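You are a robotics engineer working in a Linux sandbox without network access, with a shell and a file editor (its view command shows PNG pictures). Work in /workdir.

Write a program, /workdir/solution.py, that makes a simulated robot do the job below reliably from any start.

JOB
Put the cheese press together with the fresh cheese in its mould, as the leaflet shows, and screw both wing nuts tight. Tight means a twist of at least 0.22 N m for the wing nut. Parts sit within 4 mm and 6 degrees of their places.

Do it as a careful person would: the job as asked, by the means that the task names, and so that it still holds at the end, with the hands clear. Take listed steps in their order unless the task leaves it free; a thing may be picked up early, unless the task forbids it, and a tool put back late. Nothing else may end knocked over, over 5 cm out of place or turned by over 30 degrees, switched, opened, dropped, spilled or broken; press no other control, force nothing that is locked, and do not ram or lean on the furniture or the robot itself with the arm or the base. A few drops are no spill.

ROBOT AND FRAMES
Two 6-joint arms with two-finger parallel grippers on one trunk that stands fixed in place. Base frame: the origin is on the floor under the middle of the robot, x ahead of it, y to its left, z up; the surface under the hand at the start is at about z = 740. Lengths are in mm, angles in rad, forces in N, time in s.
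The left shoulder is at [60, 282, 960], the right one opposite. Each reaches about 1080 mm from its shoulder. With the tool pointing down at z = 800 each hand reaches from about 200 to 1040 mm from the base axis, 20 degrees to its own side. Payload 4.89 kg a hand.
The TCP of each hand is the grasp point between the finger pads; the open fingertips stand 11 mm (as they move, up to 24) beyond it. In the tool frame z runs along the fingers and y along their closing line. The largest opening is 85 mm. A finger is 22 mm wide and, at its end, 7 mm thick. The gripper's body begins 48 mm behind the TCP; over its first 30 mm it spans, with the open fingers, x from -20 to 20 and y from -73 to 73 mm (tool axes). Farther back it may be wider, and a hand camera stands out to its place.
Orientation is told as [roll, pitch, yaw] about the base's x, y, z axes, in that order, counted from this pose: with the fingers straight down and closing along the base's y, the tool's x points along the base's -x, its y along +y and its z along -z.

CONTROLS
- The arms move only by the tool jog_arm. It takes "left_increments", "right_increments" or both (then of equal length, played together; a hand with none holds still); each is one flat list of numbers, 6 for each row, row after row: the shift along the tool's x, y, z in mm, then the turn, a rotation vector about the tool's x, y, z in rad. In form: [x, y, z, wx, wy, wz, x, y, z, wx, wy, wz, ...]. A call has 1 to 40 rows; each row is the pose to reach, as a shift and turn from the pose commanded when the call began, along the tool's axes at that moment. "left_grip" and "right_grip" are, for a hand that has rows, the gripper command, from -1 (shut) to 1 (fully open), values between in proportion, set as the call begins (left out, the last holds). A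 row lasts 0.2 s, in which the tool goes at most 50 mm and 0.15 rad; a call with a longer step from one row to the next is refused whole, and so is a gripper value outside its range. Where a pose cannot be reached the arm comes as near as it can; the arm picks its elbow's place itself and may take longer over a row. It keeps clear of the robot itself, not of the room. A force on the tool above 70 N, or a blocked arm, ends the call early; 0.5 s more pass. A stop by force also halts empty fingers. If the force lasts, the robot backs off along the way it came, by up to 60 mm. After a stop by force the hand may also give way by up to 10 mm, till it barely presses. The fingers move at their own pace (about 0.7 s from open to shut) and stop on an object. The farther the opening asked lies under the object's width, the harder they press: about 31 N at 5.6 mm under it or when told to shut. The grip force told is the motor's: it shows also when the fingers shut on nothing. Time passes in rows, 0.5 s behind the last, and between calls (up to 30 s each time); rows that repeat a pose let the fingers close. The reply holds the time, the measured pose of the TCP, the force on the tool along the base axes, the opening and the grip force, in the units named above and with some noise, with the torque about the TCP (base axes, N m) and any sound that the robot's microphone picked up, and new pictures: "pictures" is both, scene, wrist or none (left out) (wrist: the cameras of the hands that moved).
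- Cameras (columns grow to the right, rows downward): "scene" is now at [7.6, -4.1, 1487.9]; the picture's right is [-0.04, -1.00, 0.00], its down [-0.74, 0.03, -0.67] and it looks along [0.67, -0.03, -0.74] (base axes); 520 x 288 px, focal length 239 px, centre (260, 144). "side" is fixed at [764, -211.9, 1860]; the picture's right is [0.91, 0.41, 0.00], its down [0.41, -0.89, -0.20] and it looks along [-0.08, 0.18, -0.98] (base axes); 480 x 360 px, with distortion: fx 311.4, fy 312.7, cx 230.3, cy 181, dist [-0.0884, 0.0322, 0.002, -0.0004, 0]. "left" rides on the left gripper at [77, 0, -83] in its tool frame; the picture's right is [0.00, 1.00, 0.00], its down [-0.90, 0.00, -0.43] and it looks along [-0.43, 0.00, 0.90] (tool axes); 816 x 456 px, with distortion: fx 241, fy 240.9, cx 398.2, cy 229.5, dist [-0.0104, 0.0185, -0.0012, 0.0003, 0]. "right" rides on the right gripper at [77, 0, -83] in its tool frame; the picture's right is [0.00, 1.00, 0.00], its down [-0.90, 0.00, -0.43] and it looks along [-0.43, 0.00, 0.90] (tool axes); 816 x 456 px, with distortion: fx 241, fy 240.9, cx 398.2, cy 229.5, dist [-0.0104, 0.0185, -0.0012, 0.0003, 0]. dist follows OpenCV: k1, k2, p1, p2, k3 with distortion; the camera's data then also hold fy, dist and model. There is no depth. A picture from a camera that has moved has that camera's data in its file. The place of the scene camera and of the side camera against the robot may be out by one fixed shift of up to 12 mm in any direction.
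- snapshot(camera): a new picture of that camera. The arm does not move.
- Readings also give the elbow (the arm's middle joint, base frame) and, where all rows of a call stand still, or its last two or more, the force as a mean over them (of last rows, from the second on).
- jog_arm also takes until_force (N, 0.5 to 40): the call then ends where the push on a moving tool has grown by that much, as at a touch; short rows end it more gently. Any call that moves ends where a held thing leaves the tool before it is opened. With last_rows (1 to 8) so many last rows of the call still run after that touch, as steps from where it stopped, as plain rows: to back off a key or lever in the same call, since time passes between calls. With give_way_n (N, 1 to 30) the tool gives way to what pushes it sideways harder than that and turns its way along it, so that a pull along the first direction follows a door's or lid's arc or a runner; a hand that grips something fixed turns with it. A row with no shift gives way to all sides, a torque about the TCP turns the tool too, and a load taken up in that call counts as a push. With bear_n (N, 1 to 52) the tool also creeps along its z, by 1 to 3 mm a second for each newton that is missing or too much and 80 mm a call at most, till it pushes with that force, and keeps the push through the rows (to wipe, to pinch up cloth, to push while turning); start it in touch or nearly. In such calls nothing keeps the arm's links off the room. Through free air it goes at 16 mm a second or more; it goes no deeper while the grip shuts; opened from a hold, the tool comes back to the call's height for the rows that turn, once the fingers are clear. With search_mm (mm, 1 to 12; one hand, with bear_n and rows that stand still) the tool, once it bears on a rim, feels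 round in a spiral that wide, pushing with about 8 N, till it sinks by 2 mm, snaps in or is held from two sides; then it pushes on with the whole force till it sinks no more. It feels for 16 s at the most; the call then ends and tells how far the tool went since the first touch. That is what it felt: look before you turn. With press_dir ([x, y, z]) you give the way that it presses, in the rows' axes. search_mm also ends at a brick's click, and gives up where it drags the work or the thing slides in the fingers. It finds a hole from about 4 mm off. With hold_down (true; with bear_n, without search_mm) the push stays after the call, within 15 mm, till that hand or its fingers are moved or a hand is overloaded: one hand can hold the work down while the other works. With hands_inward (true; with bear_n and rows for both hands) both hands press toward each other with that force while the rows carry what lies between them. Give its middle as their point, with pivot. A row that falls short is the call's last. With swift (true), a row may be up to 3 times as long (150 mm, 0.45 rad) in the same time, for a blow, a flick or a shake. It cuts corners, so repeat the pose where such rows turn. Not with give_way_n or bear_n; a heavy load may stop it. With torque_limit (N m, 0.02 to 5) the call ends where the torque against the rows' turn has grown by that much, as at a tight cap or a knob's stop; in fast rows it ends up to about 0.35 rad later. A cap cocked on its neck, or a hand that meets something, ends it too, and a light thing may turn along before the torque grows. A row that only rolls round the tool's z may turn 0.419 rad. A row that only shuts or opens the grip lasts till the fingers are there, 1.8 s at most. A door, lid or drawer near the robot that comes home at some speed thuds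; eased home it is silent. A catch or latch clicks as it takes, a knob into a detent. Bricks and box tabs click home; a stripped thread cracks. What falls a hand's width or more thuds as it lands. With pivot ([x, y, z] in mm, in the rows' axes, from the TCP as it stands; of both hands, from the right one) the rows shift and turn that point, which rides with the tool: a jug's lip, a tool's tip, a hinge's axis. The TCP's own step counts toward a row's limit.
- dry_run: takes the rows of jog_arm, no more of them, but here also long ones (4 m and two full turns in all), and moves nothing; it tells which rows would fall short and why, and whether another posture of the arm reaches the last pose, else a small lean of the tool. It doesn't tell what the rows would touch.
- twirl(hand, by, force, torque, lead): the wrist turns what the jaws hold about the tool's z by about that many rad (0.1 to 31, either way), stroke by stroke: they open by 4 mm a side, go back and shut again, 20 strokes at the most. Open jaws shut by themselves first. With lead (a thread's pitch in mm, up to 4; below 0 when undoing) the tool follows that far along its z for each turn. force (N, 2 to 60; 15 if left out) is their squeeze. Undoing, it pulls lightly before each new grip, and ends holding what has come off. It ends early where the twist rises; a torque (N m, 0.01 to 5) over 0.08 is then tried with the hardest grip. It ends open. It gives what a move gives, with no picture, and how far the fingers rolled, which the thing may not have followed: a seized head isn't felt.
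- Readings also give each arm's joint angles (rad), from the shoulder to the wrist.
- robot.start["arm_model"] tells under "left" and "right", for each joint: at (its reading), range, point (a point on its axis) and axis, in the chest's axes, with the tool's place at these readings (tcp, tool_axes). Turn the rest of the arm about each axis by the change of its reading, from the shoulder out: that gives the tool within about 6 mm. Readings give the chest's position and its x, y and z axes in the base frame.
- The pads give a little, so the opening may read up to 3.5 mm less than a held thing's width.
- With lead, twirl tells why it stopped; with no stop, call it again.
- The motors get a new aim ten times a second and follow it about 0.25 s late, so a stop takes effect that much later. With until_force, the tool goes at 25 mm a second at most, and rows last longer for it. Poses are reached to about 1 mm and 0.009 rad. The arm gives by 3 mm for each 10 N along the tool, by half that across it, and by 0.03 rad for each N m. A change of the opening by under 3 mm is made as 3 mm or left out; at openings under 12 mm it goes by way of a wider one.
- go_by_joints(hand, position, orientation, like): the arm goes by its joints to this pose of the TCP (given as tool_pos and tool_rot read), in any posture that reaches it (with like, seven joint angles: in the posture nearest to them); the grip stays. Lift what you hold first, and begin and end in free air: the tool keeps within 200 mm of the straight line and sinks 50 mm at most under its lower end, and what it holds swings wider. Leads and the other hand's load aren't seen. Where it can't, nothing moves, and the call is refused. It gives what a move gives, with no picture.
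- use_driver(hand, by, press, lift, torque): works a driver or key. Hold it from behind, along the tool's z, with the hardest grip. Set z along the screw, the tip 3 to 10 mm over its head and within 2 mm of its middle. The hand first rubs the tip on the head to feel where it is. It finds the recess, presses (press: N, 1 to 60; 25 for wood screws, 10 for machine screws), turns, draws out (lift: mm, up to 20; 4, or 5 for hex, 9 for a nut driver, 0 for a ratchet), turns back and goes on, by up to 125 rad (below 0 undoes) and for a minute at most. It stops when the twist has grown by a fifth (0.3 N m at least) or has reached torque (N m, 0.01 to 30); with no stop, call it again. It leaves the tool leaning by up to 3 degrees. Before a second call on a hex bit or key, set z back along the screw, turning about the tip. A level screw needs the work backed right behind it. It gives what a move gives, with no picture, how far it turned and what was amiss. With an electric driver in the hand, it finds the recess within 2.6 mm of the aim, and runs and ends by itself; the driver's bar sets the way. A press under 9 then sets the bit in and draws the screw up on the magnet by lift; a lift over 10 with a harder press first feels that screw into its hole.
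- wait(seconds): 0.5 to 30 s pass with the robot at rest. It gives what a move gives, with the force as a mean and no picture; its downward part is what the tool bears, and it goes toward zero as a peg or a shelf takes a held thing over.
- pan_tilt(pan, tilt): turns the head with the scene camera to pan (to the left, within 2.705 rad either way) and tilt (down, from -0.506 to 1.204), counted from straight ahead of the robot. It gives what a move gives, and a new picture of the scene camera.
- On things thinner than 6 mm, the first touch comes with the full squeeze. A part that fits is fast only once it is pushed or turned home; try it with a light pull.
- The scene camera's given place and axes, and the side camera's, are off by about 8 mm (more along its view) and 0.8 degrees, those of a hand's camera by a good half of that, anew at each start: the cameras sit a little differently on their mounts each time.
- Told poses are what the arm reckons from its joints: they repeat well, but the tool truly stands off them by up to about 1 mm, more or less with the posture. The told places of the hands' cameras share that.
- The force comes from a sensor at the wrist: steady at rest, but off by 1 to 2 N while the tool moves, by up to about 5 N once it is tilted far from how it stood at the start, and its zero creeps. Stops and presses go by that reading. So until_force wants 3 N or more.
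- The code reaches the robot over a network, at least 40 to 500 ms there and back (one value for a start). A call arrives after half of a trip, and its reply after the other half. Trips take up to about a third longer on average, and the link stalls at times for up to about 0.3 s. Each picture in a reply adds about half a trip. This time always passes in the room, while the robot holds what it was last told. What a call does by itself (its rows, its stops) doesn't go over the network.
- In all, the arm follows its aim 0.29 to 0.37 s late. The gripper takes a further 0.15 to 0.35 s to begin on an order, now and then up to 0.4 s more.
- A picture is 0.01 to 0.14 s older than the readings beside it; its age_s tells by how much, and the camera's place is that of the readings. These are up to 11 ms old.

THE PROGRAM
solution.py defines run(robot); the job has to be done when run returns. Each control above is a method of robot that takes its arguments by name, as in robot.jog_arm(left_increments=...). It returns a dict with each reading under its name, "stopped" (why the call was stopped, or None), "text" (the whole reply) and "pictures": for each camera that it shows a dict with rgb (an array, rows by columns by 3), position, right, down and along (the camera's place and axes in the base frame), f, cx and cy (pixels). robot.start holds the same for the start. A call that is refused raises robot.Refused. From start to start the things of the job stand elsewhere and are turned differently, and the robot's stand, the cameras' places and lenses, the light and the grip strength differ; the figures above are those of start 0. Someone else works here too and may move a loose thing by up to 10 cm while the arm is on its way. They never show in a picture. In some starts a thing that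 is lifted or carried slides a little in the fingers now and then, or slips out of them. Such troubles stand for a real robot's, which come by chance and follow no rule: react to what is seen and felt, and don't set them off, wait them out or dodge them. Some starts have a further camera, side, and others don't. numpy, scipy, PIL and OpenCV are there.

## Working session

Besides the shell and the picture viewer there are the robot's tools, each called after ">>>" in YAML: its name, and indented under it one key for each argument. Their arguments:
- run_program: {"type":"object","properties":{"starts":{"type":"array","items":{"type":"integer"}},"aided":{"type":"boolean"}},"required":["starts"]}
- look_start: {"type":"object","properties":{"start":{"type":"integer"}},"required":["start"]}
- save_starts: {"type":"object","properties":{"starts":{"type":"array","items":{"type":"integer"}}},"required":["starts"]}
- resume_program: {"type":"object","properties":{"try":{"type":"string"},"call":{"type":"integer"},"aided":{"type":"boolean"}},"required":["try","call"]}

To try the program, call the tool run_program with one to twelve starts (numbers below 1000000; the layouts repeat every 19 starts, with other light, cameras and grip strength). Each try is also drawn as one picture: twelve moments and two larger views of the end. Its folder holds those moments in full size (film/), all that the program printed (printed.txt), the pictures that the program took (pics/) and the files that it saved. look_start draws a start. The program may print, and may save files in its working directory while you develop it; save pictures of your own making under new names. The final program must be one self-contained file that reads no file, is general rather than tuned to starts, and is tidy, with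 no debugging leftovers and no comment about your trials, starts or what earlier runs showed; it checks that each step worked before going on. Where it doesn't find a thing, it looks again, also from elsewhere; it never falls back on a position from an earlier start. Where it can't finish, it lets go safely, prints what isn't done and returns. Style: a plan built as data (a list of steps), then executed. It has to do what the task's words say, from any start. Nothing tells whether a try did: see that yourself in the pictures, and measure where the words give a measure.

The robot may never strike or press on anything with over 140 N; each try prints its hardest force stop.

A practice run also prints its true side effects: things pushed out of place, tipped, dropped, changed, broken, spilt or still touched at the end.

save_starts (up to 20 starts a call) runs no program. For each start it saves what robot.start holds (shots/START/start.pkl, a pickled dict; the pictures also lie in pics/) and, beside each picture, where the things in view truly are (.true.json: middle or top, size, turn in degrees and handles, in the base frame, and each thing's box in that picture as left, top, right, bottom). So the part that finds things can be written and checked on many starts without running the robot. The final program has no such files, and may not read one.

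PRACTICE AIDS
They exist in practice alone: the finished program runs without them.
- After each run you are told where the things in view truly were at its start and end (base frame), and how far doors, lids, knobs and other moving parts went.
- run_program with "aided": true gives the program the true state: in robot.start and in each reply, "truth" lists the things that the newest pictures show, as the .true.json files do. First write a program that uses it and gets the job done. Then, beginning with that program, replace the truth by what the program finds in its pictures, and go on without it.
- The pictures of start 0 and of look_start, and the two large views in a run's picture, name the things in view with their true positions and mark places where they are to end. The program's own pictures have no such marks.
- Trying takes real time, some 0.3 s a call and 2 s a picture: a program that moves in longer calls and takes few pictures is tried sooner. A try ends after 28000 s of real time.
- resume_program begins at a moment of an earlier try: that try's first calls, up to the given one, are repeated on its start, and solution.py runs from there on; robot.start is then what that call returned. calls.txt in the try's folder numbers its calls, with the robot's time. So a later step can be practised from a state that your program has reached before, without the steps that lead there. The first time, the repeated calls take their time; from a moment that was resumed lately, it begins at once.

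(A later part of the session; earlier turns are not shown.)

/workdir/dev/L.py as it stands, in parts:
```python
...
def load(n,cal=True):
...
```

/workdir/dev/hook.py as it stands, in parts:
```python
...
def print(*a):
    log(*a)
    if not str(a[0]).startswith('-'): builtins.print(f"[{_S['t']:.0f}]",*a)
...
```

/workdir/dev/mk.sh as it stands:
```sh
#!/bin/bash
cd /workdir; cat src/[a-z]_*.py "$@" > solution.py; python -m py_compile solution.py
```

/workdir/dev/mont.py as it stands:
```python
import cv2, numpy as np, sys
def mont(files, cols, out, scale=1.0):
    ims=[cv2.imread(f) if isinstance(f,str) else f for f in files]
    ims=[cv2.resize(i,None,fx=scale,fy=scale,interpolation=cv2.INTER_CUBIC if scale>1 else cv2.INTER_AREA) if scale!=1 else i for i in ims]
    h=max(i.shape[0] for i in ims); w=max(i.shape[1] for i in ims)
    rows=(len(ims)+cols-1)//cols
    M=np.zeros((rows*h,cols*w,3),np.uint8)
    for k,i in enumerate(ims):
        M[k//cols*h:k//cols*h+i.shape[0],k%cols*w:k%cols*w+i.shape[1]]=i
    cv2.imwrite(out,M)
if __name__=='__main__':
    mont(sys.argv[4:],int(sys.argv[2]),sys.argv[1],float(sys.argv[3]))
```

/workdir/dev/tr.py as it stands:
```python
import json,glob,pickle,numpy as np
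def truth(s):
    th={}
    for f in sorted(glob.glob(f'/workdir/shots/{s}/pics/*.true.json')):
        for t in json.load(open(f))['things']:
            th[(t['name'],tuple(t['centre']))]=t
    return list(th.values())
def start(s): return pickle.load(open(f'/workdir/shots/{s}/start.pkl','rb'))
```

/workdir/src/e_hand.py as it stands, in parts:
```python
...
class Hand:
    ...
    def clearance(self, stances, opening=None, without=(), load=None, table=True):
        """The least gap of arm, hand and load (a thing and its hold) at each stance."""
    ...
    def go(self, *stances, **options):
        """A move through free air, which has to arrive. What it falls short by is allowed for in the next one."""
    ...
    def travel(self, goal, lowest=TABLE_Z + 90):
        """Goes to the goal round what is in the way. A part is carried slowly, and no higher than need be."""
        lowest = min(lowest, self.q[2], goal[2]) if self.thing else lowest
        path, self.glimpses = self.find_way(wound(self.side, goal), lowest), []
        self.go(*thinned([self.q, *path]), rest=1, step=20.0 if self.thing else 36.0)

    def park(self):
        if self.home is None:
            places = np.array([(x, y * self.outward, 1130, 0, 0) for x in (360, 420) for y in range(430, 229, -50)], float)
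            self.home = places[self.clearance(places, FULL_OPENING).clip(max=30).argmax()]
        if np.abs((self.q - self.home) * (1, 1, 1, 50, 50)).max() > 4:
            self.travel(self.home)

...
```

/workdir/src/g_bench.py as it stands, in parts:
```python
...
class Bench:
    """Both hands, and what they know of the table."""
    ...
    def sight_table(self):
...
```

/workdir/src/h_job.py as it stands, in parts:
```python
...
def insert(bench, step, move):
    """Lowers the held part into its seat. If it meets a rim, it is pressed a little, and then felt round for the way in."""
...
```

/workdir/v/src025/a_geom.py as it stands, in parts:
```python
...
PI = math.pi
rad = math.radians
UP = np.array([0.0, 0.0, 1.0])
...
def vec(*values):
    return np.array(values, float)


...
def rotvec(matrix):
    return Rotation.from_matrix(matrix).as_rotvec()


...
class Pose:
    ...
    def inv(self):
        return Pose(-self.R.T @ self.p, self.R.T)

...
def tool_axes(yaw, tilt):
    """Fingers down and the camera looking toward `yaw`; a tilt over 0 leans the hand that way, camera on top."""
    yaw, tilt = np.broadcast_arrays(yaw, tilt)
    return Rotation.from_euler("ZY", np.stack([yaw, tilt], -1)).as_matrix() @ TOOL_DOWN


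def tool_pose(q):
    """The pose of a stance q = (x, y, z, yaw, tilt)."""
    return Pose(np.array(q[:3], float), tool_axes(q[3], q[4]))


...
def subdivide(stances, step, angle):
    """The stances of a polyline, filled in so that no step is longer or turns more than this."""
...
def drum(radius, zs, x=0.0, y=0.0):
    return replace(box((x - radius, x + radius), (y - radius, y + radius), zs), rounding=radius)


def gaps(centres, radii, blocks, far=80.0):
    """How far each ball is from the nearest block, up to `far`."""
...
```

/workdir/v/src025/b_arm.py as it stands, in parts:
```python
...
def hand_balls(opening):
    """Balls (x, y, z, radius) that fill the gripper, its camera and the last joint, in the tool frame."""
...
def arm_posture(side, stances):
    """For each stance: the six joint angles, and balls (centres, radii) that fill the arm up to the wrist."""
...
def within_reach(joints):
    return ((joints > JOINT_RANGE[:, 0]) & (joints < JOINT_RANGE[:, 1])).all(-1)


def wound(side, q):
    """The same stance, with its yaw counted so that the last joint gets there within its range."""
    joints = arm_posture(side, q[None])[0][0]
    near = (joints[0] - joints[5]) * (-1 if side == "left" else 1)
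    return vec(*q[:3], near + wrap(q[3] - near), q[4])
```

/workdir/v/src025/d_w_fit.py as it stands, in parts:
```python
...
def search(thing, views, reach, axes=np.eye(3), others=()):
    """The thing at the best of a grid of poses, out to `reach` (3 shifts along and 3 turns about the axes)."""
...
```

```bash
cd /workdir && for n in 469 471 473; do cat runs/031_start202/pics/${n}_left.json | tr -d '\n ' | cut -c1-400; echo; done; ls runs/031_start202/pics | grep right | tail -3; cat dev/L.py | head -40; grep -n "joints allow" -r runs/00[1-9]*/printed.txt | head -5
```

```text
{"position":[546.0,-53.6,1135.5],"right":[-0.7092,0.705,-0.0026],"down":[0.6364,0.6416,0.4281],"along":[0.3035,0.3019,-0.9038],"f":241.0,"cx":398.2,"cy":229.5,"fy":240.9,"dist":[-0.0104,0.0185,-0.0012,0.0003,0],"model":"radial","age_s":0.015}

{"position":[635.7,-144.6,1135.5],"right":[-0.7091,0.7051,-0.0032],"down":[0.6363,0.6418,0.4281],"along":[0.3039,0.3016,-0.9037],"f":241.0,"cx":398.2,"cy":229.5,"fy":240.9,"dist":[-0.0104,0.0185,-0.0012,0.0003,0],"model":"radial","age_s":0.032}

{"position":[582.9,-107.7,1112.5],"right":[-0.7094,0.7048,0.0031],"down":[0.636,0.6382,0.4338],"along":[0.3038,0.3096,-0.9011],"f":241.0,"cx":398.2,"cy":229.5,"fy":240.9,"dist":[-0.0104,0.0185,-0.0012,0.0003,0],"model":"radial","age_s":0.021}

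443_right.png
451_right.json
451_right.png
"""load the program's sources and the collected data"""
import sys,glob,pickle,time; sys.path.insert(0,'/workdir/dev')
for _f in sorted(glob.glob('/workdir/src/[a-z]_*.py')): exec(compile(open(_f).read(),_f,'exec'))
from mont import mont
np.set_printoptions(precision=2,suppress=True,linewidth=170)
NAMES={'cheese press base':BASE,'whey tray':TRAY,'mould strainer':STRAINER,'cheese mould':MOULD,'fresh cheese':CHEESE,'press follower':FOLLOWER,'pusher block':PUSHER,'press bar':BAR,'spring spacer':SPACER,'press spring':SPRING,'brass collar':COLLAR,'wing nut':NUT}
SETS={int(f.split('start')[1].split('/')[0]):f for f in sorted(glob.glob('/workdir/runs/0[12][09]_start*/data.pkl'))}
def told_tool(st,h): return Pose(vec(*st[h+'_tool_pos']),Rotation.from_euler('xyz',st[h+'_tool_rot']).as_matrix()@TOOL_DOWN)
def load(n,cal=True):
    D=pickle.load(open(SETS[n],'rb')); st=D['start']
    cams={h:HandCamera(st['pictures'][h],told_tool(st,h)) for h in HANDS}
    V=[]
    for s in D['shots']:
        v=cams[s['side']].view(s['pic'],s['w']); v.tag=s['tag']; v.side=s['side']; v.truth=s['truth']; v.q=s['q']; V.append(v)
    if cal:
        C=pickle.load(open('/workdir/dev/cals.pkl','rb'))
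        T=find_table([View(p) for p in st['pictures'].values()]); st['table']=T
        for h in HANDS: cams[h].correction=Pose(*C[n,h]); cams[h].balance([v for v in V if v.side==h and v.tag=='survey'],T)
    return st,cams,V
def tpose(t):
    k=NAMES[t['name']]; P=flat_pose(*t['centre'][:2],t['foot_top_z'][0] if k is CHEESE else 740,rad(t['yaw']))
    if k is NUT and t['tilt']>45: R=P.R@turn((PI/2,0,0)); P=Pose(vec(*t['centre'])-R@k.middle,R)
    if k is NUT: P=P@flat_pose(0,0,0,PI/2)
    return k,P
def crop(v,p,half,size,img=None):
    c=v.project(p); r=half*241/np.linalg.norm(v.pose.p-p); s=size/(2*r)
    M=np.array([[s,0,size/2-s*c[0]],[0,s,size/2-s*c[1]]])
    return cv2.warpAffine((v.rgb if img is None else img)[:,:,::-1],M,(size,size),flags=cv2.INTER_CUBIC),M
def own(v):
    c=[t for t in v.truth if NAMES[t['name']].name==v.tag]
    return min(c,key=lambda t:np.linalg.norm(vec(*t['centre'])[:2]-v.q[:2])) if c else None
def overlay(v,t,size=200,half=None,others=()):
    im,M=crop(v,t.centre,half or t.kind.radius*1.2+12,size); o=Outline(t,v,others)
    for p,a,r in zip(o.pixels,o.across,o.rim):
        q=M@np.r_[p,1]; cv2.circle(im,(int(q[0]*8),int(q[1]*8)),6,(0,255,0) if r else (255,0,255),-1,cv2.LINE_AA,3)
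    return im
def things_of(v): return [Thing(*tpose(t)) for t in v.truth]
runs/006_start0/printed.txt:66:right joints allow a turn about the tool's z of: [2.269, -3.665]
runs/008_start0/printed.txt:4:left joints allow a turn about the tool's z of: [3.142, -2.793]
runs/008_start0/printed.txt:14:left joints allow a turn about the tool's z of: [2.618, -3.491]
```

View /workdir/runs/031_start202/pics/473_left.png

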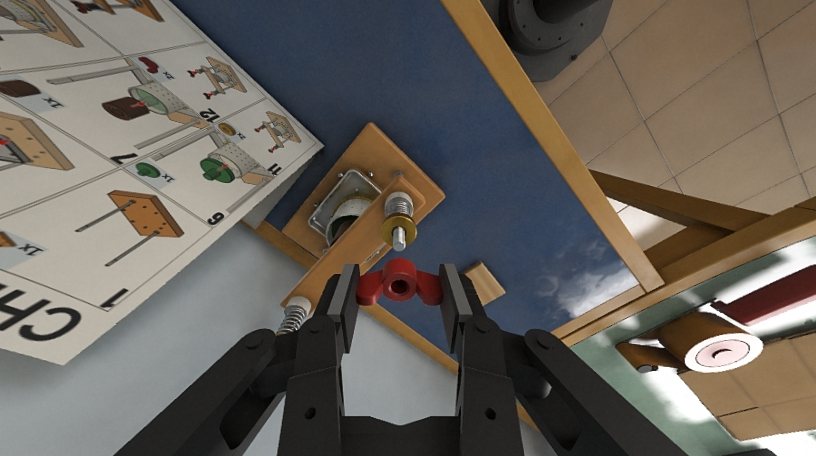

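```bash
cd /workdir && cat > dev/x6.py <<'EOF'


def run(robot):
    import pickle
    np.set_printoptions(precision=2,suppress=True,linewidth=200)
    b=Bench(robot); W=b.world; W.table=b.sight_table()
    for hand in b.hands: hand.go(vec(*hand.q[:2], max(hand.q[2], 1060), *hand.q[3:]))
    L,Rr=b.hands
    Rr.park(); L.park(); print('homes',L.home,Rr.home,'table',W.table.p)
    W.surveyed=True
    L.travel(vec(600,-50,1080,rad(-45),0))
    def dry(h,qs):
        rows=[h.aim.inv@tool_pose(q) for q in qs]
        return robot.dry_run(**{f"{h.side}_increments":[float(v) for row in rows for v in (*row.p,*rotvec(row.R))]})
    for goal in [(434,-409,860,rad(-30),0.87),(434,-409,860,rad(-120),0),(520,-350,900,rad(-30),0)]:
        qs=np.linspace(L.q,goal,15)[1:]
        r=dry(L,qs); print(goal,{k:v for k,v in r.items() if k!='text'},r['text'][:900]); print(L.clearance(qs))
EOF
dev/mk.sh dev/x6.py && python dev/p1.py 12 2>&1 | tail -3 || (cd dev && OMP_NUM_THREADS=1 python p1.py 12 | tail -3)
```

```text
grip left [761.    10.   790.58   1.57   0.  ]
12 shift [-39.6   10.61   0.  ]  bar:R43 spa:R46 spa:R47 spr:R41 spr:L46 col:R46 col:R35/0.6 win:R26/-0.7:R47 win:R38/-0.3:R33/-0.7:R51 15s
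```

>>> run_program:
  starts: [202]

```text
start 202: the program ran to its end; ended at 15 s after 8 calls; force stops 0; side effects: none; picture: runs/032_start202/film.png
truly, at the start (base frame, mm): cheese press base middle [761.0, -50.0, 858.0], turned 180.0 degrees; whey tray middle [550.0, 198.0, 750.0], turned 2.0 degrees; mould strainer middle [480.0, 383.0, 749.0], turned -115.0 degrees; cheese mould middle [601.0, 378.0, 772.0], turned -64.0 degrees; fresh cheese middle [807.0, 129.0, 761.0], turned 103.0 degrees; press follower middle [822.0, 376.0, 757.0], turned -49.0 degrees; pusher block middle [644.0, -426.0, 763.0], turned 127.0 degrees; press bar middle [496.0, -295.0, 749.0], turned -91.0 degrees; spring spacer middle [620.0, -253.0, 747.0], turned 106.0 degrees; press spring middle [579.0, -114.0, 759.0], turned -19.0 degrees; brass collar middle [511.0, -95.0, 744.0], turned 126.0 degrees; spring spacer middle [601.0, -184.0, 747.0], turned -29.0 degrees; press spring middle [464.0, -89.0, 759.0], turned 153.0 degrees; brass collar middle [517.0, -502.0, 744.0], turned 76.0 degrees; wing nut middle [434.0, -409.0, 749.0], turned -120.0 degrees; wing nut middle [583.0, -53.0, 749.0], turned -65.0 degrees
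truly, at the end (base frame, mm): cheese press base middle [761.0, -50.0, 858.0], turned 180.0 degrees; whey tray middle [550.0, 198.0, 750.0], turned 2.0 degrees; mould strainer middle [480.0, 383.0, 749.0], turned -115.0 degrees; cheese mould middle [601.0, 378.0, 772.0], turned -64.0 degrees; fresh cheese middle [807.0, 129.0, 761.0], turned 103.0 degrees; press follower middle [822.0, 376.0, 757.0], turned -49.0 degrees; pusher block middle [644.0, -426.0, 763.0], turned 127.0 degrees; press bar middle [496.0, -295.0, 749.0], turned -91.0 degrees; spring spacer middle [620.0, -253.0, 747.0], turned 106.0 degrees; press spring middle [579.0, -114.0, 759.0], turned -19.0 degrees; brass collar middle [511.0, -95.0, 744.0], turned 126.0 degrees; spring spacer middle [601.0, -184.0, 747.0], turned -29.0 degrees; press spring middle [464.0, -89.0, 759.0], turned 153.0 degrees; brass collar middle [517.0, -502.0, 744.0], turned 76.0 degrees; wing nut middle [434.0, -409.0, 749.0], turned -120.0 degrees; wing nut middle [583.0, -53.0, 749.0], turned -65.0 degrees
homes [ 360.  430. 1130.    0.    0.] [ 360. -430. 1130.    0.    0.] table [655. -70. 740.]
(434, -409, 860, -0.5235987755982988, 0.87) {'stopped': None, 'left hand would fall short': 'row 7, 8, 9, 10, 11, 12, 13, 14 (row 7: joint 3 at its end (1 is at the shoulder); short by 26.0 mm and 0.052 rad; no clear posture reaches the last pose from here)', 'pictures': {}} left hand would fall short: row 7, 8, 9, 10, 11, 12, 13, 14 (row 7: joint 3 at its end (1 is at the shoulder); short by 26.0 mm and 0.052 rad; no clear posture reaches the last pose from here)
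[36. 36. 36. 36. 36. -4. -4. -4. -4. -4. -4. -4. -4. -4.]
(434, -409, 860, -2.0943951023931953, 0) {'stopped': None, 'every row is in reach': '', 'pictures': {}} every row is in reach
[ 36.    36.    36.    36.    36.    36.    36.    36.    36.    24.25  -2.04 -27.45 -32.71 -52.08]
(520, -350, 900, -0.5235987755982988, 0) {'stopped': None, 'every row is in reach': '', 'pictures': {}} every row is in reach
[36.   36.   36.   36.   36.   36.   36.   36.   36.   36.   36.   36.   36.   26.88]
```

```bash
cd /workdir && cat > dev/x6.py <<'EOF'


def run(robot):
    np.set_printoptions(precision=2,suppress=True,linewidth=200)
    s=robot.start
    print(s['text'])
    r=robot.wait(seconds=0.5); print(r['text'][:900])
EOF
dev/mk.sh dev/x6.py
```

```text
(no output)
```

>>> resume_program:
  try: "031_start202"
  call: 472

```text
start 202: the program ran to its end; ended at 896 s after 1 calls; force stops 0; side effects: none; picture: runs/033_start202/film.png
truly, at the start (base frame, mm): cheese press base middle [761.0, -50.0, 858.0], turned 180.0 degrees; whey tray middle [550.0, 198.0, 750.0], turned 2.0 degrees; mould strainer middle [480.0, 383.0, 749.0], turned -115.0 degrees; cheese mould middle [601.0, 378.0, 772.0], turned -64.0 degrees; fresh cheese middle [807.0, 129.0, 761.0], turned 103.0 degrees; press follower middle [822.0, 376.0, 757.0], turned -49.0 degrees; pusher block middle [644.0, -426.0, 763.0], turned 127.0 degrees; press bar middle [496.0, -295.0, 749.0], turned -91.0 degrees; spring spacer middle [620.0, -253.0, 747.0], turned 106.0 degrees; press spring middle [579.0, -114.0, 759.0], turned -19.0 degrees; brass collar middle [511.0, -95.0, 744.0], turned 126.0 degrees; spring spacer middle [601.0, -184.0, 747.0], turned -29.0 degrees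; press spring middle [464.0, -89.0, 759.0], turned 153.0 degrees; brass collar middle [517.0, -502.0, 744.0], turned 76.0 degrees; wing nut middle [434.0, -409.0, 749.0], turned -120.0 degrees; wing nut middle [583.0, -53.0, 749.0], turned -65.0 degrees
truly, at the end (base frame, mm): cheese press base middle [722.0, -50.0, 858.0], turned -178.0 degrees; whey tray middle [722.0, -50.0, 781.0], turned 2.0 degrees; mould strainer middle [722.0, -49.0, 784.0], turned -118.0 degrees; cheese mould middle [722.0, -50.0, 812.0], turned -63.0 degrees; fresh cheese middle [721.0, -48.0, 801.0], turned 101.0 degrees; press follower middle [721.0, -50.0, 839.0], turned -50.0 degrees; pusher block middle [722.0, -50.0, 855.0], turned 123.0 degrees; press bar middle [722.0, -50.0, 887.0], turned -178.0 degrees; spring spacer middle [807.0, -48.0, 903.0], turned 107.0 degrees; press spring middle [636.0, -53.0, 929.0], turned -2.0 degrees; brass collar middle [636.0, -53.0, 952.0], turned 131.0 degrees; spring spacer middle [636.0, -53.0, 903.0], turned -27.0 degrees; press spring middle [805.0, -47.0, 929.0], turned 153.0 degrees; brass collar middle [806.0, -47.0, 952.0], turned 136.0 degrees; wing nut middle [434.0, -409.0, 749.0], turned -120.0 degrees; wing nut middle [637.0, -53.0, 968.0], turned 135.0 degrees
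time_s: 895.1
left_tool_pos: [399.9, -328.2, 830.4]
left_tool_rot: [0.004, 0.756, 2.805]
left_force: [-0.9, -2.2, 3.2]
left_torque: [0.33, 0.16, 0.23]
left_gripper_width: 56.8
left_grip_force: 0.0
left_joint angles: [1.124, 0.911, 0.0, 1.417, 2.92, 2.075, -2.513]
left_elbow: [199.0, 114.0, 1219.7]
left hand out of reach, approached as far as the arm can: row 16 (row 16: the arm would meet the other arm; short by 20.0 mm and 0.07 rad)
right_tool_pos: [360.7, -429.7, 1130.6]
right_tool_rot: [-0.002, 0.003, -0.002]
right_force: [-0.9, -0.4, -0.4]
right_torque: [0.06, -0.12, 0.0]
right_gripper_width: 52.7
right_grip_force: 0.0
right_joint angles: [-0.49, -0.539, 0.0, 1.986, 1.443, 1.574, -0.489]
right_elbow: [-129.0, -310.9, 1324.9]
left joints allow a turn about the tool's z of: [0.524, -5.585]
chest position: [-0.1, -0.4, 960.2]
chest axes: [[1.0, 0.0, 0.0], [0.0, 1.0, 0.0], [0.0, 0.0, 1.0]]
head pan, tilt: [0.009, 0.806]
time_s: 896.2
left_tool_pos: [400.3, -328.0, 830.5]
left_tool_rot: [0.005, 0.756, 2.807]
left_force: [-0.9, -2.2, 3.6]
left_mean force: [-0.71, -2.19, 3.46]
left_torque: [0.34, 0.2, 0.24]
left_gripper_width: 56.8
left_grip_force: 0.0
left_joint angles: [1.122, 0.911, 0.0, 1.419, 2.92, 2.075, -2.512]
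left_elbow: [198.9, 114.0, 1221.0]
right_tool_pos: [360.8, -429.6, 1130.6]
right_tool_rot: [-0.002, 0.003, -0.002]
right_force: [-0.9, -0.3, -0.4]
right_mean force: [-0.76, -0.19, -0.38]
right_torque: [0.05, -0.12, 0.0]
right_gripper_width: 52.7
right_grip_force: 0.1
right_joint angles: [-0.49, -0.539, 0.0, 1.986, 1.443, 1.574, -0.489]
right_elbow: [-129.0, -310.9, 1324.9]
chest position: [-0.0, -0.3, 960.2]
chest axes: [[1.0, 0.0, 0.0], [0.0, 1.0, 0.0], [0.0, 0.0, 1.0]]
head pan, tilt: [0.009, 0.806]
```

```bash
cd /workdir && python -c "
import pickle,numpy as np
T=pickle.load(open('dev/tables.pkl','rb'))
print(type(T)); 
for k,v in list(T.items())[:19]: print(k,np.round(v[0] if isinstance(v,tuple) else v).tolist(),end='; ')
" ; cat > dev/x7.py <<'EOF'


def run(robot):
    import pickle
    b=Bench(robot); W=b.world; W.table=b.sight_table()
    for hand in b.hands: hand.go(vec(*hand.q[:2], max(hand.q[2], 1060), *hand.q[3:]))
    for hand in b.hands: hand.park()
    W.surveyed=True; rng=np.random.default_rng(int(W.table.p[0])); out=[]
    for h in b.hands:
        h.other.park()
        h.travel(vec(620,-40*h.outward,1080,-0.6*h.outward,0))
        N=60000
        Q=np.c_[rng.uniform(370,760,N),rng.uniform(-600,560,N),rng.uniform(760,1160,N),rng.uniform(-PI,PI,N),rng.choice([0,0,0,0.2,-0.2,0.4,-0.35,0.6,-0.7,0.7,0.87,0.87],N)]
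        Q=np.array([wound(h.side,q) for q in Q[:9000]])
        J,C,r=arm_posture(h.side,Q); ok=within_reach(J); Q,C=Q[ok],C[ok]
        _,Co,ro=arm_posture(h.other.side,h.other.home[None])
        body=[drum(60,(0,1500)),drum(70,(880,1040),60,-282*h.outward),drum(70,(880,1040),60,-420*h.outward)]+[drum(x,(c[2]-x,c[2]+x),*c[:2]) for c,x in zip(Co[0],ro)]
        hb=hand_balls(60); H=np.einsum("nij,kj->nki",tool_axes(Q[:,3],Q[:,4]),hb[:,:3])+Q[:,None,:3]
        g=gaps(np.concatenate([C,H],1),np.r_[r,hb[:,3]],body,400).min(1)
        sel=np.r_[np.flatnonzero((g>-30)&(g<110))[:330],np.flatnonzero(g>=110)[:120]]
        for q in Q[sel]:
            mid=vec(*(h.q[:2]+0.5*(q[:2]-h.q[:2])),1000,q[3],q[4]*0.5)
            qs=subdivide([h.q,mid,q],250,0.8)[1:]
            rows=[h.aim.inv@tool_pose(x) for x in qs]
            try: t=robot.dry_run(**{f"{h.side}_increments":[float(v) for row in rows for v in (*row.p,*rotvec(row.R))]})['text']
            except robot.Refused as e: t='REFUSED '+str(e)
            out.append((h.side,h.other.home,h.q,qs,t))
        h.park()
    pickle.dump(out,open('map.pkl','wb')); print(len(out))
EOF
dev/mk.sh dev/x7.py
```

```text
<class 'dict'>
0 674.0; 1 666.0; 2 722.0; 3 670.0; 4 678.0; 5 659.0; 6 726.0; 7 693.0; 8 673.0; 9 726.0; 10 660.0; 11 714.0; 12 658.0; 13 682.0; 14 674.0; 15 669.0; 16 670.0; 17 666.0; 18 658.0; 
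```

>>> run_program:
  starts: [202,203]

```text
start 202: the program ran to its end; ended at 92 s after 908 calls; force stops 0; side effects: none; picture: runs/034_start202/film.png
truly, at the start (base frame, mm): cheese press base middle [761.0, -50.0, 858.0], turned 180.0 degrees; whey tray middle [550.0, 198.0, 750.0], turned 2.0 degrees; mould strainer middle [480.0, 383.0, 749.0], turned -115.0 degrees; cheese mould middle [601.0, 378.0, 772.0], turned -64.0 degrees; fresh cheese middle [807.0, 129.0, 761.0], turned 103.0 degrees; press follower middle [822.0, 376.0, 757.0], turned -49.0 degrees; pusher block middle [644.0, -426.0, 763.0], turned 127.0 degrees; press bar middle [496.0, -295.0, 749.0], turned -91.0 degrees; spring spacer middle [620.0, -253.0, 747.0], turned 106.0 degrees; press spring middle [579.0, -114.0, 759.0], turned -19.0 degrees; brass collar middle [511.0, -95.0, 744.0], turned 126.0 degrees; spring spacer middle [601.0, -184.0, 747.0], turned -29.0 degrees; press spring middle [464.0, -89.0, 759.0], turned 153.0 degrees; brass collar middle [517.0, -502.0, 744.0], turned 76.0 degrees; wing nut middle [434.0, -409.0, 749.0], turned -120.0 degrees; wing nut middle [583.0, -53.0, 749.0], turned -65.0 degrees
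truly, at the end (base frame, mm): cheese press base middle [761.0, -50.0, 858.0], turned 180.0 degrees; whey tray middle [550.0, 198.0, 750.0], turned 2.0 degrees; mould strainer middle [480.0, 383.0, 749.0], turned -115.0 degrees; cheese mould middle [601.0, 378.0, 772.0], turned -64.0 degrees; fresh cheese middle [807.0, 129.0, 761.0], turned 103.0 degrees; press follower middle [822.0, 376.0, 757.0], turned -49.0 degrees; pusher block middle [644.0, -426.0, 763.0], turned 127.0 degrees; press bar middle [496.0, -295.0, 749.0], turned -91.0 degrees; spring spacer middle [620.0, -253.0, 747.0], turned 106.0 degrees; press spring middle [579.0, -114.0, 759.0], turned -19.0 degrees; brass collar middle [511.0, -95.0, 744.0], turned 126.0 degrees; spring spacer middle [601.0, -184.0, 747.0], turned -29.0 degrees; press spring middle [464.0, -89.0, 759.0], turned 153.0 degrees; brass collar middle [517.0, -502.0, 744.0], turned 76.0 degrees; wing nut middle [434.0, -409.0, 749.0], turned -120.0 degrees; wing nut middle [583.0, -53.0, 749.0], turned -65.0 degrees
900

start 203: the program ran to its end; ended at 146 s after 908 calls; force stops 0; side effects: none; picture: runs/034_start203/film.png
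truly, at the start (base frame, mm): cheese press base middle [586.0, 59.0, 858.0], turned 22.0 degrees; whey tray middle [547.0, 250.0, 750.0], turned -89.0 degrees; mould strainer middle [505.0, 434.0, 749.0], turned 34.0 degrees; cheese mould middle [623.0, 401.0, 772.0], turned -93.0 degrees; fresh cheese middle [812.0, 285.0, 768.0], turned -77.0 degrees; press follower middle [754.0, 387.0, 757.0], turned -86.0 degrees; pusher block middle [617.0, -92.0, 763.0], turned 175.0 degrees; press bar middle [470.0, -201.0, 749.0], turned -91.0 degrees; spring spacer middle [590.0, -426.0, 747.0], turned -14.0 degrees; press spring middle [837.0, -48.0, 759.0], turned -67.0 degrees; brass collar middle [560.0, -88.0, 744.0], turned -154.0 degrees; spring spacer middle [646.0, -261.0, 747.0], turned 29.0 degrees; press spring middle [537.0, -265.0, 759.0], turned 136.0 degrees; brass collar middle [628.0, -165.0, 744.0], turned 109.0 degrees; wing nut middle [529.0, -325.0, 749.0], turned 21.0 degrees; wing nut middle [491.0, -464.0, 749.0], turned 61.0 degrees
truly, at the end (base frame, mm): cheese press base middle [583.0, 57.0, 858.0], turned 24.0 degrees; whey tray middle [547.0, 250.0, 750.0], turned -89.0 degrees; mould strainer middle [505.0, 434.0, 749.0], turned 34.0 degrees; cheese mould middle [623.0, 401.0, 772.0], turned -93.0 degrees; fresh cheese middle [812.0, 285.0, 768.0], turned -77.0 degrees; press follower middle [754.0, 387.0, 757.0], turned -86.0 degrees; pusher block middle [617.0, -92.0, 763.0], turned 175.0 degrees; press bar middle [470.0, -201.0, 749.0], turned -91.0 degrees; spring spacer middle [590.0, -426.0, 747.0], turned -14.0 degrees; press spring middle [837.0, -48.0, 759.0], turned -67.0 degrees; brass collar middle [560.0, -88.0, 744.0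], turned -154.0 degrees; spring spacer middle [646.0, -261.0, 747.0], turned 29.0 degrees; press spring middle [537.0, -265.0, 759.0], turned 136.0 degrees; brass collar middle [628.0, -165.0, 744.0], turned 109.0 degrees; wing nut middle [529.0, -325.0, 749.0], turned 21.0 degrees; wing nut middle [491.0, -464.0, 749.0], turned 61.0 degrees
900
```

```bash
cd /workdir/dev && cat > m1.py <<'EOF'
from L import *
import re,collections
D=[]
for n in (202,203): D+=pickle.load(open(f'/workdir/runs/034_start{n}/map.pkl','rb'))
cnt=collections.Counter(); rec=[]
for side,home,q0,qs,t in D:
    m=re.search(r'\(row (\d+): ([^;)]*)',t)
    why=m.group(2) if m else t[:40]; cnt[side,why]+=1
    k=int(m.group(1))-1 if m else len(qs)
    rec.append((side,home,q0,qs,k,why,t))
for k,v in cnt.most_common(): print(v,k)
pickle.dump(rec,open('selfmap.pkl','wb'))
for w in set(r[5] for r in rec):
    for r in [r for r in rec if r[5]==w and r[4]<len(r[3])][:4]:
        side,home,q0,qs,k,why,t=r; print(side,why,k,len(qs),qs[k],arm_posture(side,qs[k][None])[0][0],re.search('short by.*rad',t).group(0))
print({(r[0],tuple(r[1])) for r in rec})
EOF
OMP_NUM_THREADS=1 python m1.py
```

```text
819 ('right', 'every row is in reach')
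807 ('left', 'every row is in reach')
66 ('left', 'the arm would meet the other arm')
57 ('right', 'joint 6 at its end (1 is at the shoulder')
27 ('left', 'joint 6 at its end (1 is at the shoulder')
22 ('right', 'the arm would meet the other arm')
2 ('right', "the arm would meet the robot's body")
left joint 6 at its end (1 is at the shoulder 5 7 [ 483.36 -290.06  881.43   -3.94    0.45] [ 0.88  0.76  1.38  2.59  1.61 -3.07] short by 144.0 mm and 0.227 rad
left joint 6 at its end (1 is at the shoulder 3 6 [ 578.39 -193.21 1000.     -3.77    0.43] [ 0.71  0.58  1.35  2.36  1.61 -3.06] short by 2.0 mm and 0.157 rad
left joint 6 at its end (1 is at the shoulder 4 7 [ 547.98  187.71 1000.      2.65    0.43] [ 0.12 -0.02  2.14  2.53  1.42  2.81] short by 4.0 mm and 0.367 rad
left joint 6 at its end (1 is at the shoulder 4 6 [ 565.11 -243.41 1000.     -3.81    0.43] [ 0.77  0.66  1.23  2.31  1.61 -3.05] short by 2.0 mm and 0.157 rad; no clear posture reaches the last pose from here; it does with the tool turned by [-0.157, -0.209, 0.0] rad
left the arm would meet the other arm 3 4 [ 428.92 -239.66 1055.8    -2.43    0.87] [ 1.12  0.83  0.76  1.29  2.4  -1.18] short by 20.0 mm and 0.052 rad
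left the arm would meet the other arm 4 6 [ 446.08 -372.31  883.22   -3.65    0.3 ] [ 1.    0.94  0.94  2.15  1.71 -2.66] short by 24.0 mm and 0.017 rad
left the arm would meet the other arm 3 4 [ 407.73 -265.7   939.99    1.37   -0.35] [1.   0.91 0.72 1.38 1.81 2.4 ] short by 25.0 mm and 0.017 rad; no clear posture reaches the last pose from here; it does with the tool turned by [-0.209, -0.14, -0.07] rad
left the arm would meet the other arm 4 5 [ 384.25 -413.16  869.4     1.54    0.2 ] [1.02 1.01 0.8  1.98 1.46 2.56] short by 43.0 mm and 0.017 rad; no clear posture reaches the last pose from here; it does with the tool turned by [-0.192, -0.175, 0.035] rad
right the arm would meet the robot's body 3 4 [ 418.79 -425.29  960.92    0.02   -0.7 ] [-0.76 -0.71  2.78  2.6   1.1  -0.65] short by 8.0 mm and 0.017 rad; no clear posture reaches the last pose from here; it does with the tool turned by [-0.14, 0.175, -0.122] rad
right the arm would meet the robot's body 3 4 [ 417.14 -455.11  958.83   -0.1    -0.7 ] [-0.82 -0.69  2.79  2.67  1.14 -0.58] short by 14.0 mm and 0.017 rad; no clear posture reaches the last pose from here; it does with the tool turned by [-0.122, 0.192, -0.122] rad
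{('right', (np.float64(360.0), np.float64(430.0), np.float64(1130.0), np.float64(0.0), np.float64(0.0))), ('left', (np.float64(360.0), np.float64(-430.0), np.float64(1130.0), np.float64(0.0), np.float64(0.0))), ('left', (np.float64(360.0), np.float64(-330.0), np.float64(1130.0), np.float64(0.0), np.float64(0.0)))}
```

```bash
cd /workdir/dev && cat > m2.py <<'EOF'
from L import *
rec=pickle.load(open('selfmap.pkl','rb'))
def balls(side,q,opening=85):
    _,C,r=arm_posture(side,q[None]); hb=hand_balls(opening)
    return np.vstack([C[0],tool_pose(q)(hb[:,:3])]),np.r_[r,hb[:,3]]
def old(side,q):
    _, centres, radii = arm_posture(side, q[None])
    bs = [*zip(centres[0, ::2], radii[::2] + 25), (tool_pose(q)(UP * -40), 85), (tool_pose(q)(UP * -130), 105)]
    return [drum(r, (c[2] - r, c[2] + r), *c[:2]) for c, r in bs]
rows=[]
for side,home,q0,qs,k,why,t in rec:
    o='left' if side=='right' else 'right'; s=1 if o=='left' else -1
    Co,ro=balls(o,home); O=old(o,home)
    for i,q in enumerate(qs[:k+1]):
        bad=i==k
        if bad and 'meet' not in why: continue
        if not bad and i<len(qs)-1: continue
        C,r=balls(side,q)
        d=np.linalg.norm(C[:,None]-Co,axis=2)-r[:,None]-ro; a,b=np.unravel_index(d.argmin(),d.shape)
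        gs=gaps(C,r,[drum(60,(800,1020),60,420*s)],400)
        rows.append((bad,gaps(C,r,O,400).min(),d.min(),a,b,gs.min(),gs.argmin(),side,q,why,t))
B=[r for r in rows if r[0]]; G=[r for r in rows if not r[0]]
import re
for r in sorted(B,key=lambda r:-r[1])[:28]: print(f'old {r[1]:.0f} balls {r[2]:.0f} ({r[3]},{r[4]}) shoulder {r[5]:.0f} ({r[6]})',r[7],r[8],arm_posture(r[7],r[8][None])[0][0],re.search('short by.*?mm',r[10]).group(0),r[9][-8:])
print('good: old',np.percentile([r[1] for r in G],[0,1,5,20]),'balls',np.percentile([r[2] for r in G],[0,1,5,20]),'sh',np.percentile([r[5] for r in G],[0,1,5,20]))
q=vec(399.9,-328.2,830.4,2.805-2*PI,0.756); C,r=balls('left',q); Co,ro=balls('right',vec(360,-430,1130,0,0)); d=np.linalg.norm(C[:,None]-Co,axis=2)-r[:,None]-ro
print('202:',gaps(C,r,old('right',vec(360,-430,1130,0,0)),400).min(),d.min(),np.unravel_index(d.argmin(),d.shape),gaps(C,r,[drum(60,(800,1020),60,-420)],400).min()); print(C[:23]); print(Co[:23])
EOF
OMP_NUM_THREADS=1 python m2.py
```

```text
old 161 balls 189 (18,18) shoulder 400 (0) right [ 417.14 -455.11  958.83   -0.1    -0.7 ] [-0.82 -0.69  2.79  2.67  1.14 -0.58] short by 14.0 mm t's body
old 158 balls 186 (18,18) shoulder 400 (0) right [ 418.79 -425.29  960.92    0.02   -0.7 ] [-0.76 -0.71  2.78  2.6   1.1  -0.65] short by 8.0 mm t's body
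old 72 balls 65 (93,19) shoulder 152 (93) right [414.36 216.53 797.28   3.17   0.87] [ 1.1   0.89  1.65  3.05  2.31 -2.26] short by 3.0 mm ther arm
old 35 balls 81 (5,23) shoulder 168 (1) left [ 459.04 -233.34  792.03   -2.2     0.87] [ 1.07  1.15  0.79  1.47  2.34 -0.94] short by 149.0 mm ther arm
old 19 balls 62 (93,25) shoulder 175 (93) left [ 517.21 -265.69  848.87   -2.92    0.87] [ 1.03  0.98  1.21  2.54  2.38 -2.04] short by 127.0 mm ther arm
old 18 balls 57 (93,55) shoulder 164 (2) right [398.55 381.87 760.21   2.46   0.2 ] [ 1.07  1.21  0.64  1.81  1.77 -1.38] short by 107.0 mm ther arm
old 6 balls 52 (93,54) shoulder 200 (2) left [ 553.2  -359.36  831.02   -2.78    0.7 ] [ 1.03  1.3   0.46  1.92  2.26 -1.81] short by 113.0 mm ther arm
old 5 balls 53 (93,56) shoulder 167 (93) left [ 446.77 -259.01  814.63   -2.58    0.6 ] [ 1.06  0.95  1.13  2.05  2.17 -1.52] short by 151.0 mm ther arm
old -4 balls 37 (93,56) shoulder 199 (93) left [ 543.14 -269.04  872.64   -2.78    0.87] [ 1.02  1.01  1.05  2.28  2.42 -1.87] short by 103.0 mm ther arm
old -18 balls 33 (93,56) shoulder 184 (93) left [ 527.71 -385.34  886.43   -3.41    0.87] [ 1.04  1.08  0.97  2.76  2.13 -2.58] short by 134.0 mm ther arm
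old -19 balls 31 (93,54) shoulder 182 (2) right [406.54 380.66 798.21   2.     0.2 ] [ 1.05  1.27  0.4   1.55  1.73 -0.93] short by 77.0 mm ther arm
old -24 balls 17 (93,56) shoulder 160 (2) left [ 503.83 -383.62  860.12    0.09   -0.7 ] [1.08 1.15 0.73 2.2  2.2  1.06] short by 157.0 mm ther arm
old -25 balls 55 (92,25) shoulder 138 (93) left [ 420.61 -230.37  865.67    0.46   -0.7 ] [1.09 0.81 1.31 2.13 2.27 1.55] short by 131.0 mm ther arm
old -26 balls 11 (93,48) shoulder 229 (93) left [ 402.21 -185.84  883.22   -2.61    0.4 ] [ 1.    0.64  1.46  2.11  1.97 -1.61] short by 43.0 mm ther arm
old -28 balls 6 (2,23) shoulder 233 (2) left [ 427.96 -349.93  809.23    1.75   -0.2 ] [0.99 1.23 0.43 1.48 1.65 2.74] short by 89.0 mm ther arm
old -29 balls 14 (93,25) shoulder 207 (0) left [ 428.03 -249.78  823.52   -2.44    0.4 ] [ 1.01  0.88  1.16  1.98  1.97 -1.41] short by 112.0 mm ther arm
old -33 balls -8 (93,47) shoulder 220 (2) left [ 446.08 -372.31  883.22   -3.65    0.3 ] [ 1.    0.94  0.94  2.15  1.71 -2.66] short by 24.0 mm ther arm
old -36 balls 5 (2,23) shoulder 251 (89) left [ 451.69 -363.45  835.58   -0.49    0.  ] [0.95 1.11 0.65 1.76 1.57 0.46] short by 34.0 mm ther arm
old -39 balls -12 (92,78) shoulder 213 (2) right [498.91 389.87 959.9    3.58   0.65] [ 1.02  0.92  0.96  2.45  1.91 -2.66] short by 16.0 mm ther arm
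old -44 balls -7 (93,41) shoulder 270 (89) left [ 444.03 -279.62  881.2    -0.5    -0.15] [0.92 0.78 1.21 2.12 1.63 0.42] short by 13.0 mm ther arm
old -47 balls -6 (93,56) shoulder 187 (93) right [448.53 232.3  900.56   2.35   0.7 ] [ 1.05  0.89  0.99  1.65  2.24 -1.21] short by 28.0 mm ther arm
old -48 balls -9 (93,89) shoulder 216 (92) left [ 428.92 -239.66 1055.8    -2.43    0.87] [ 1.12  0.83  0.76  1.29  2.4  -1.18] short by 20.0 mm ther arm
old -48 balls -11 (93,25) shoulder 179 (1) left [ 385.57 -373.21  849.61   -3.53    0.2 ] [ 1.06  0.95  0.97  2.08  1.69 -2.48] short by 53.0 mm ther arm
old -48 balls -2 (1,47) shoulder 257 (89) left [ 467.73 -316.16  917.64    0.22    0.  ] [0.91 0.94 0.77 1.7  1.57 1.12] short by 6.0 mm ther arm
old -48 balls -22 (90,79) shoulder 204 (89) right [ 455.26  356.18 1030.91    0.17   -0.7 ] [1.09 0.8  0.99 2.26 2.11 0.79] short by 21.0 mm ther arm
old -49 balls -10 (93,41) shoulder 274 (2) left [ 530.35 -308.92  909.23   -3.48    0.52] [ 0.92  0.85  1.16  2.46  1.85 -2.63] short by 25.0 mm ther arm
old -50 balls -10 (93,25) shoulder 228 (93) left [ 500.12 -193.29  886.09   -2.71    0.7 ] [ 0.97  0.77  1.35  2.26  2.26 -1.78] short by 64.0 mm ther arm
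old -50 balls -20 (92,78) shoulder 212 (2) right [ 521.26  434.07 1019.89    3.73    0.87] [ 1.02  0.98  0.84  2.64  1.89 -2.86] short by 26.0 mm ther arm
good: old [-103.  -51.  -15.   49.] balls [-43.15  -6.63  30.76  93.27] sh [130. 183. 233. 303.]
202: 62 49.36967641816835 (np.int64(93), np.int64(19)) 121
[[ 225.23 -235.81  978.79]
 [ 209.06 -202.01  953.87]
 [ 197.2  -177.22  935.6 ]
 [ 347.98 -130.93  951.1 ]
 [ 310.1  -149.05  951.1 ]
 [ 274.01 -166.32  951.1 ]
 [ 237.93 -183.58  951.1 ]
 [ 211.06   88.05 1193.19]
 [ 223.37   62.33 1166.29]
 [ 235.68   36.61 1139.4 ]
 [ 247.98   10.89 1112.5 ]
 [ 260.29  -14.83 1085.6 ]
 [ 272.6   -40.55 1058.7 ]
 [ 284.9   -66.28 1031.8 ]
 [ 297.21  -92.   1004.9 ]
 [ 309.52 -117.72  978.  ]
 [ 205.07  116.8  1220.09]
 [ 141.92   86.59 1220.09]
 [  74.27   54.22 1220.09]
 [ -28.22  284.64 1025.02]
 [   0.8   224.   1077.04]
 [  29.81  163.36 1129.06]
 [  58.82  102.72 1181.08]]
[[ 316.03 -406.2  1372.  ]
 [ 276.45 -384.78 1372.  ]
 [ 247.43 -369.07 1372.  ]
 [ 197.8  -519.6  1372.  ]
 [ 217.79 -482.66 1372.  ]
 [ 236.83 -447.48 1372.  ]
 [ 255.87 -412.3  1372.  ]
 [ -96.27 -327.46 1328.26]
 [ -62.06 -345.98 1333.12]
 [ -27.86 -364.49 1337.98]
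 [   6.35 -383.01 1342.84]
 [  40.56 -401.52 1347.7 ]
 [  74.77 -420.03 1352.56]
 [ 108.98 -438.55 1357.42]
 [ 143.19 -457.06 1362.28]
 [ 177.4  -475.58 1367.14]
 [-133.81 -315.1  1323.4 ]
 [-100.49 -253.54 1323.4 ]
 [ -64.8  -187.58 1323.4 ]
 [  77.23 -272.41 1050.85]
 [  38.47 -251.43 1123.53]
 [  -0.29 -230.45 1196.21]
 [ -39.06 -209.47 1268.89]]
```

```bash
cd /workdir/dev && cat > m3.py <<'EOF'
from L import *
import re
rec=pickle.load(open('selfmap.pkl','rb'))
def balls(side,q,opening=85):
    _,C,r=arm_posture(side,q[None]); hb=hand_balls(opening)
    return np.vstack([C[0],tool_pose(q)(hb[:,:3])]),np.r_[r,hb[:,3]]
good=[]
for side,home,q0,qs,k,why,t in rec:
    m=vec(1,1 if side=='right' else -1,1)
    if 'body' in why: C,r=balls(side,qs[k]); print('BAD',C[18]*m,C[22]*m,'wrist',C[[0,2,3,6,93]].round().tolist())
    if k==len(qs):
        C,r=balls(side,qs[-1]); d=np.hypot(C[:,0],C[:,1])-r; J=arm_posture(side,qs[-1][None])[0][0]
        good.append((d.min(),d.argmin(),C[d.argmin()]*m,J,C[18]*m))
for g in sorted(good,key=lambda g:g[0])[:8]: print(g)
print('by q4'); 
for g in sorted(good,key=lambda g:-g[3][2])[:8]: print(g[3],g[4])
print('by q2'); 
for g in sorted(good,key=lambda g:g[3][1])[:8]: print(g[3],g[4])
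EOF
OMP_NUM_THREADS=1 python m3.py
```

```text
BAD [ -40.51 -122.91 1281.38] [ -15.23 -156.82 1233.17] wrist [[232.0, -399.0, 1120.0], [183.0, -353.0, 1081.0], [93.0, -482.0, 1095.0], [177.0, -394.0, 1095.0], [246.0, -429.0, 1166.0]]
BAD [ -19.83 -123.82 1287.95] [   2.88 -158.13 1238.76] wrist [[233.0, -408.0, 1117.0], [188.0, -361.0, 1075.0], [91.0, -485.0, 1090.0], [179.0, -401.0, 1090.0], [245.0, -437.0, 1164.0]]
(np.float64(43.09327495925848), np.int64(18), array([ 102.68,  -30.44, 1179.25]), array([1.08, 1.03, 1.24, 2.68, 2.15, 0.9 ]), array([ 102.68,  -30.44, 1179.25]))
(np.float64(43.37002237755364), np.int64(18), array([  67.11,  -83.81, 1257.62]), array([1.1 , 0.8 , 1.51, 2.33, 2.27, 1.54]), array([  67.11,  -83.81, 1257.62]))
(np.float64(43.59260720505624), np.int64(18), array([  81.21,  -70.58, 1241.26]), array([ 1.08,  0.85,  1.81,  3.32,  2.19, -2.5 ]), array([  81.21,  -70.58, 1241.26]))
(np.float64(45.35180033588932), np.int64(18), array([  93.14,  -57.29, 1222.66]), array([ 1.07,  0.9 ,  1.31,  2.05,  2.43, -1.35]), array([  93.14,  -57.29, 1222.66]))
(np.float64(46.645764832519205), np.int64(18), array([  66.81,  -88.2 , 1262.51]), array([ 1.1 ,  0.78,  1.4 ,  2.78,  2.25, -2.4 ]), array([  66.81,  -88.2 , 1262.51]))
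(np.float64(46.98472237976985), np.int64(18), array([  96.  ,  -55.69, 1220.07]), array([ 1.07,  0.91,  1.22,  2.6 ,  2.33, -2.21]), array([  96.  ,  -55.69, 1220.07]))
(np.float64(48.09419994561385), np.int64(18), array([  64.84,  -91.44, 1266.06]), array([1.1 , 0.77, 1.13, 1.54, 2.19, 2.14]), array([  64.84,  -91.44, 1266.06]))
(np.float64(53.62267158626072), np.int64(18), array([ 110.31,  -40.82, 1195.24]), array([ 1.05,  0.98,  1.6 ,  3.25,  2.19, -2.5 ]), array([ 110.31,  -40.82, 1195.24]))
by q4
[-0.57 -0.38  2.75  2.58  1.    1.94] [   4.2  -212.19 1354.15]
[-0.51 -0.21  2.72  2.87  1.74 -2.72] [  53.38 -249.78 1375.49]
[-0.42 -0.42  2.71  2.39  0.88  1.73] [ -40.98 -216.7  1347.46]
[-0.13  0.76  2.65  4.12  1.    2.58] [ 369.9  -313.62 1267.07]
[-0.62  0.22  2.65  3.57  1.52 -0.06] [ 220.63 -356.09 1374.44]
[-0.09 -0.59  2.65  2.92  1.76 -2.98] [-160.06 -253.43 1314.23]
[-0.37 -0.37  2.64  2.79  2.07 -2.44] [ -30.86 -229.99 1356.6 ]
[-0.54 -0.98  2.64  2.3   1.26 -0.38] [-166.52 -113.96 1198.08]
by q2
[-0.54 -0.98  2.64  2.3   1.26 -0.38] [-166.52 -113.96 1198.08]
[-0.66 -0.77  2.39  1.73  0.88  1.74] [ -85.1  -124.68 1265.58]
[-0.54 -0.71  2.59  2.31  0.79  2.15] [-102.91 -151.94 1281.33]
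[-0.63 -0.69  2.49  2.43  1.23 -0.44] [ -73.11 -144.87 1288.99]
[-1.15 -0.67  2.38  1.36  0.76  1.1 ] [  85.42 -119.29 1292.54]
[-1.13 -0.66  2.07  1.05  0.96  0.99] [  78.58 -121.44 1294.91]
[-0.43 -0.65  2.61  2.64  1.4  -0.21] [-115.42 -180.75 1297.1 ]
[-0.6  -0.63  2.55  2.27  1.57 -0.  ] [ -65.53 -159.26 1303.37]
```

```bash
cd /workdir && python - <<'EOF'
import sys; sys.path.insert(0,'/workdir/dev')
from ed import *
import inspect; print(inspect.getsource(sub))
f='src/e_hand.py'
import os
print(os.getcwd())
EOF
```

```text
def sub(f,a,b):
    f='/workdir/'+f; s=open(f).read(); assert s.count(a)==1,(f,s.count(a),a); open(f,'w').write(s.replace(a,b))

/workdir
```

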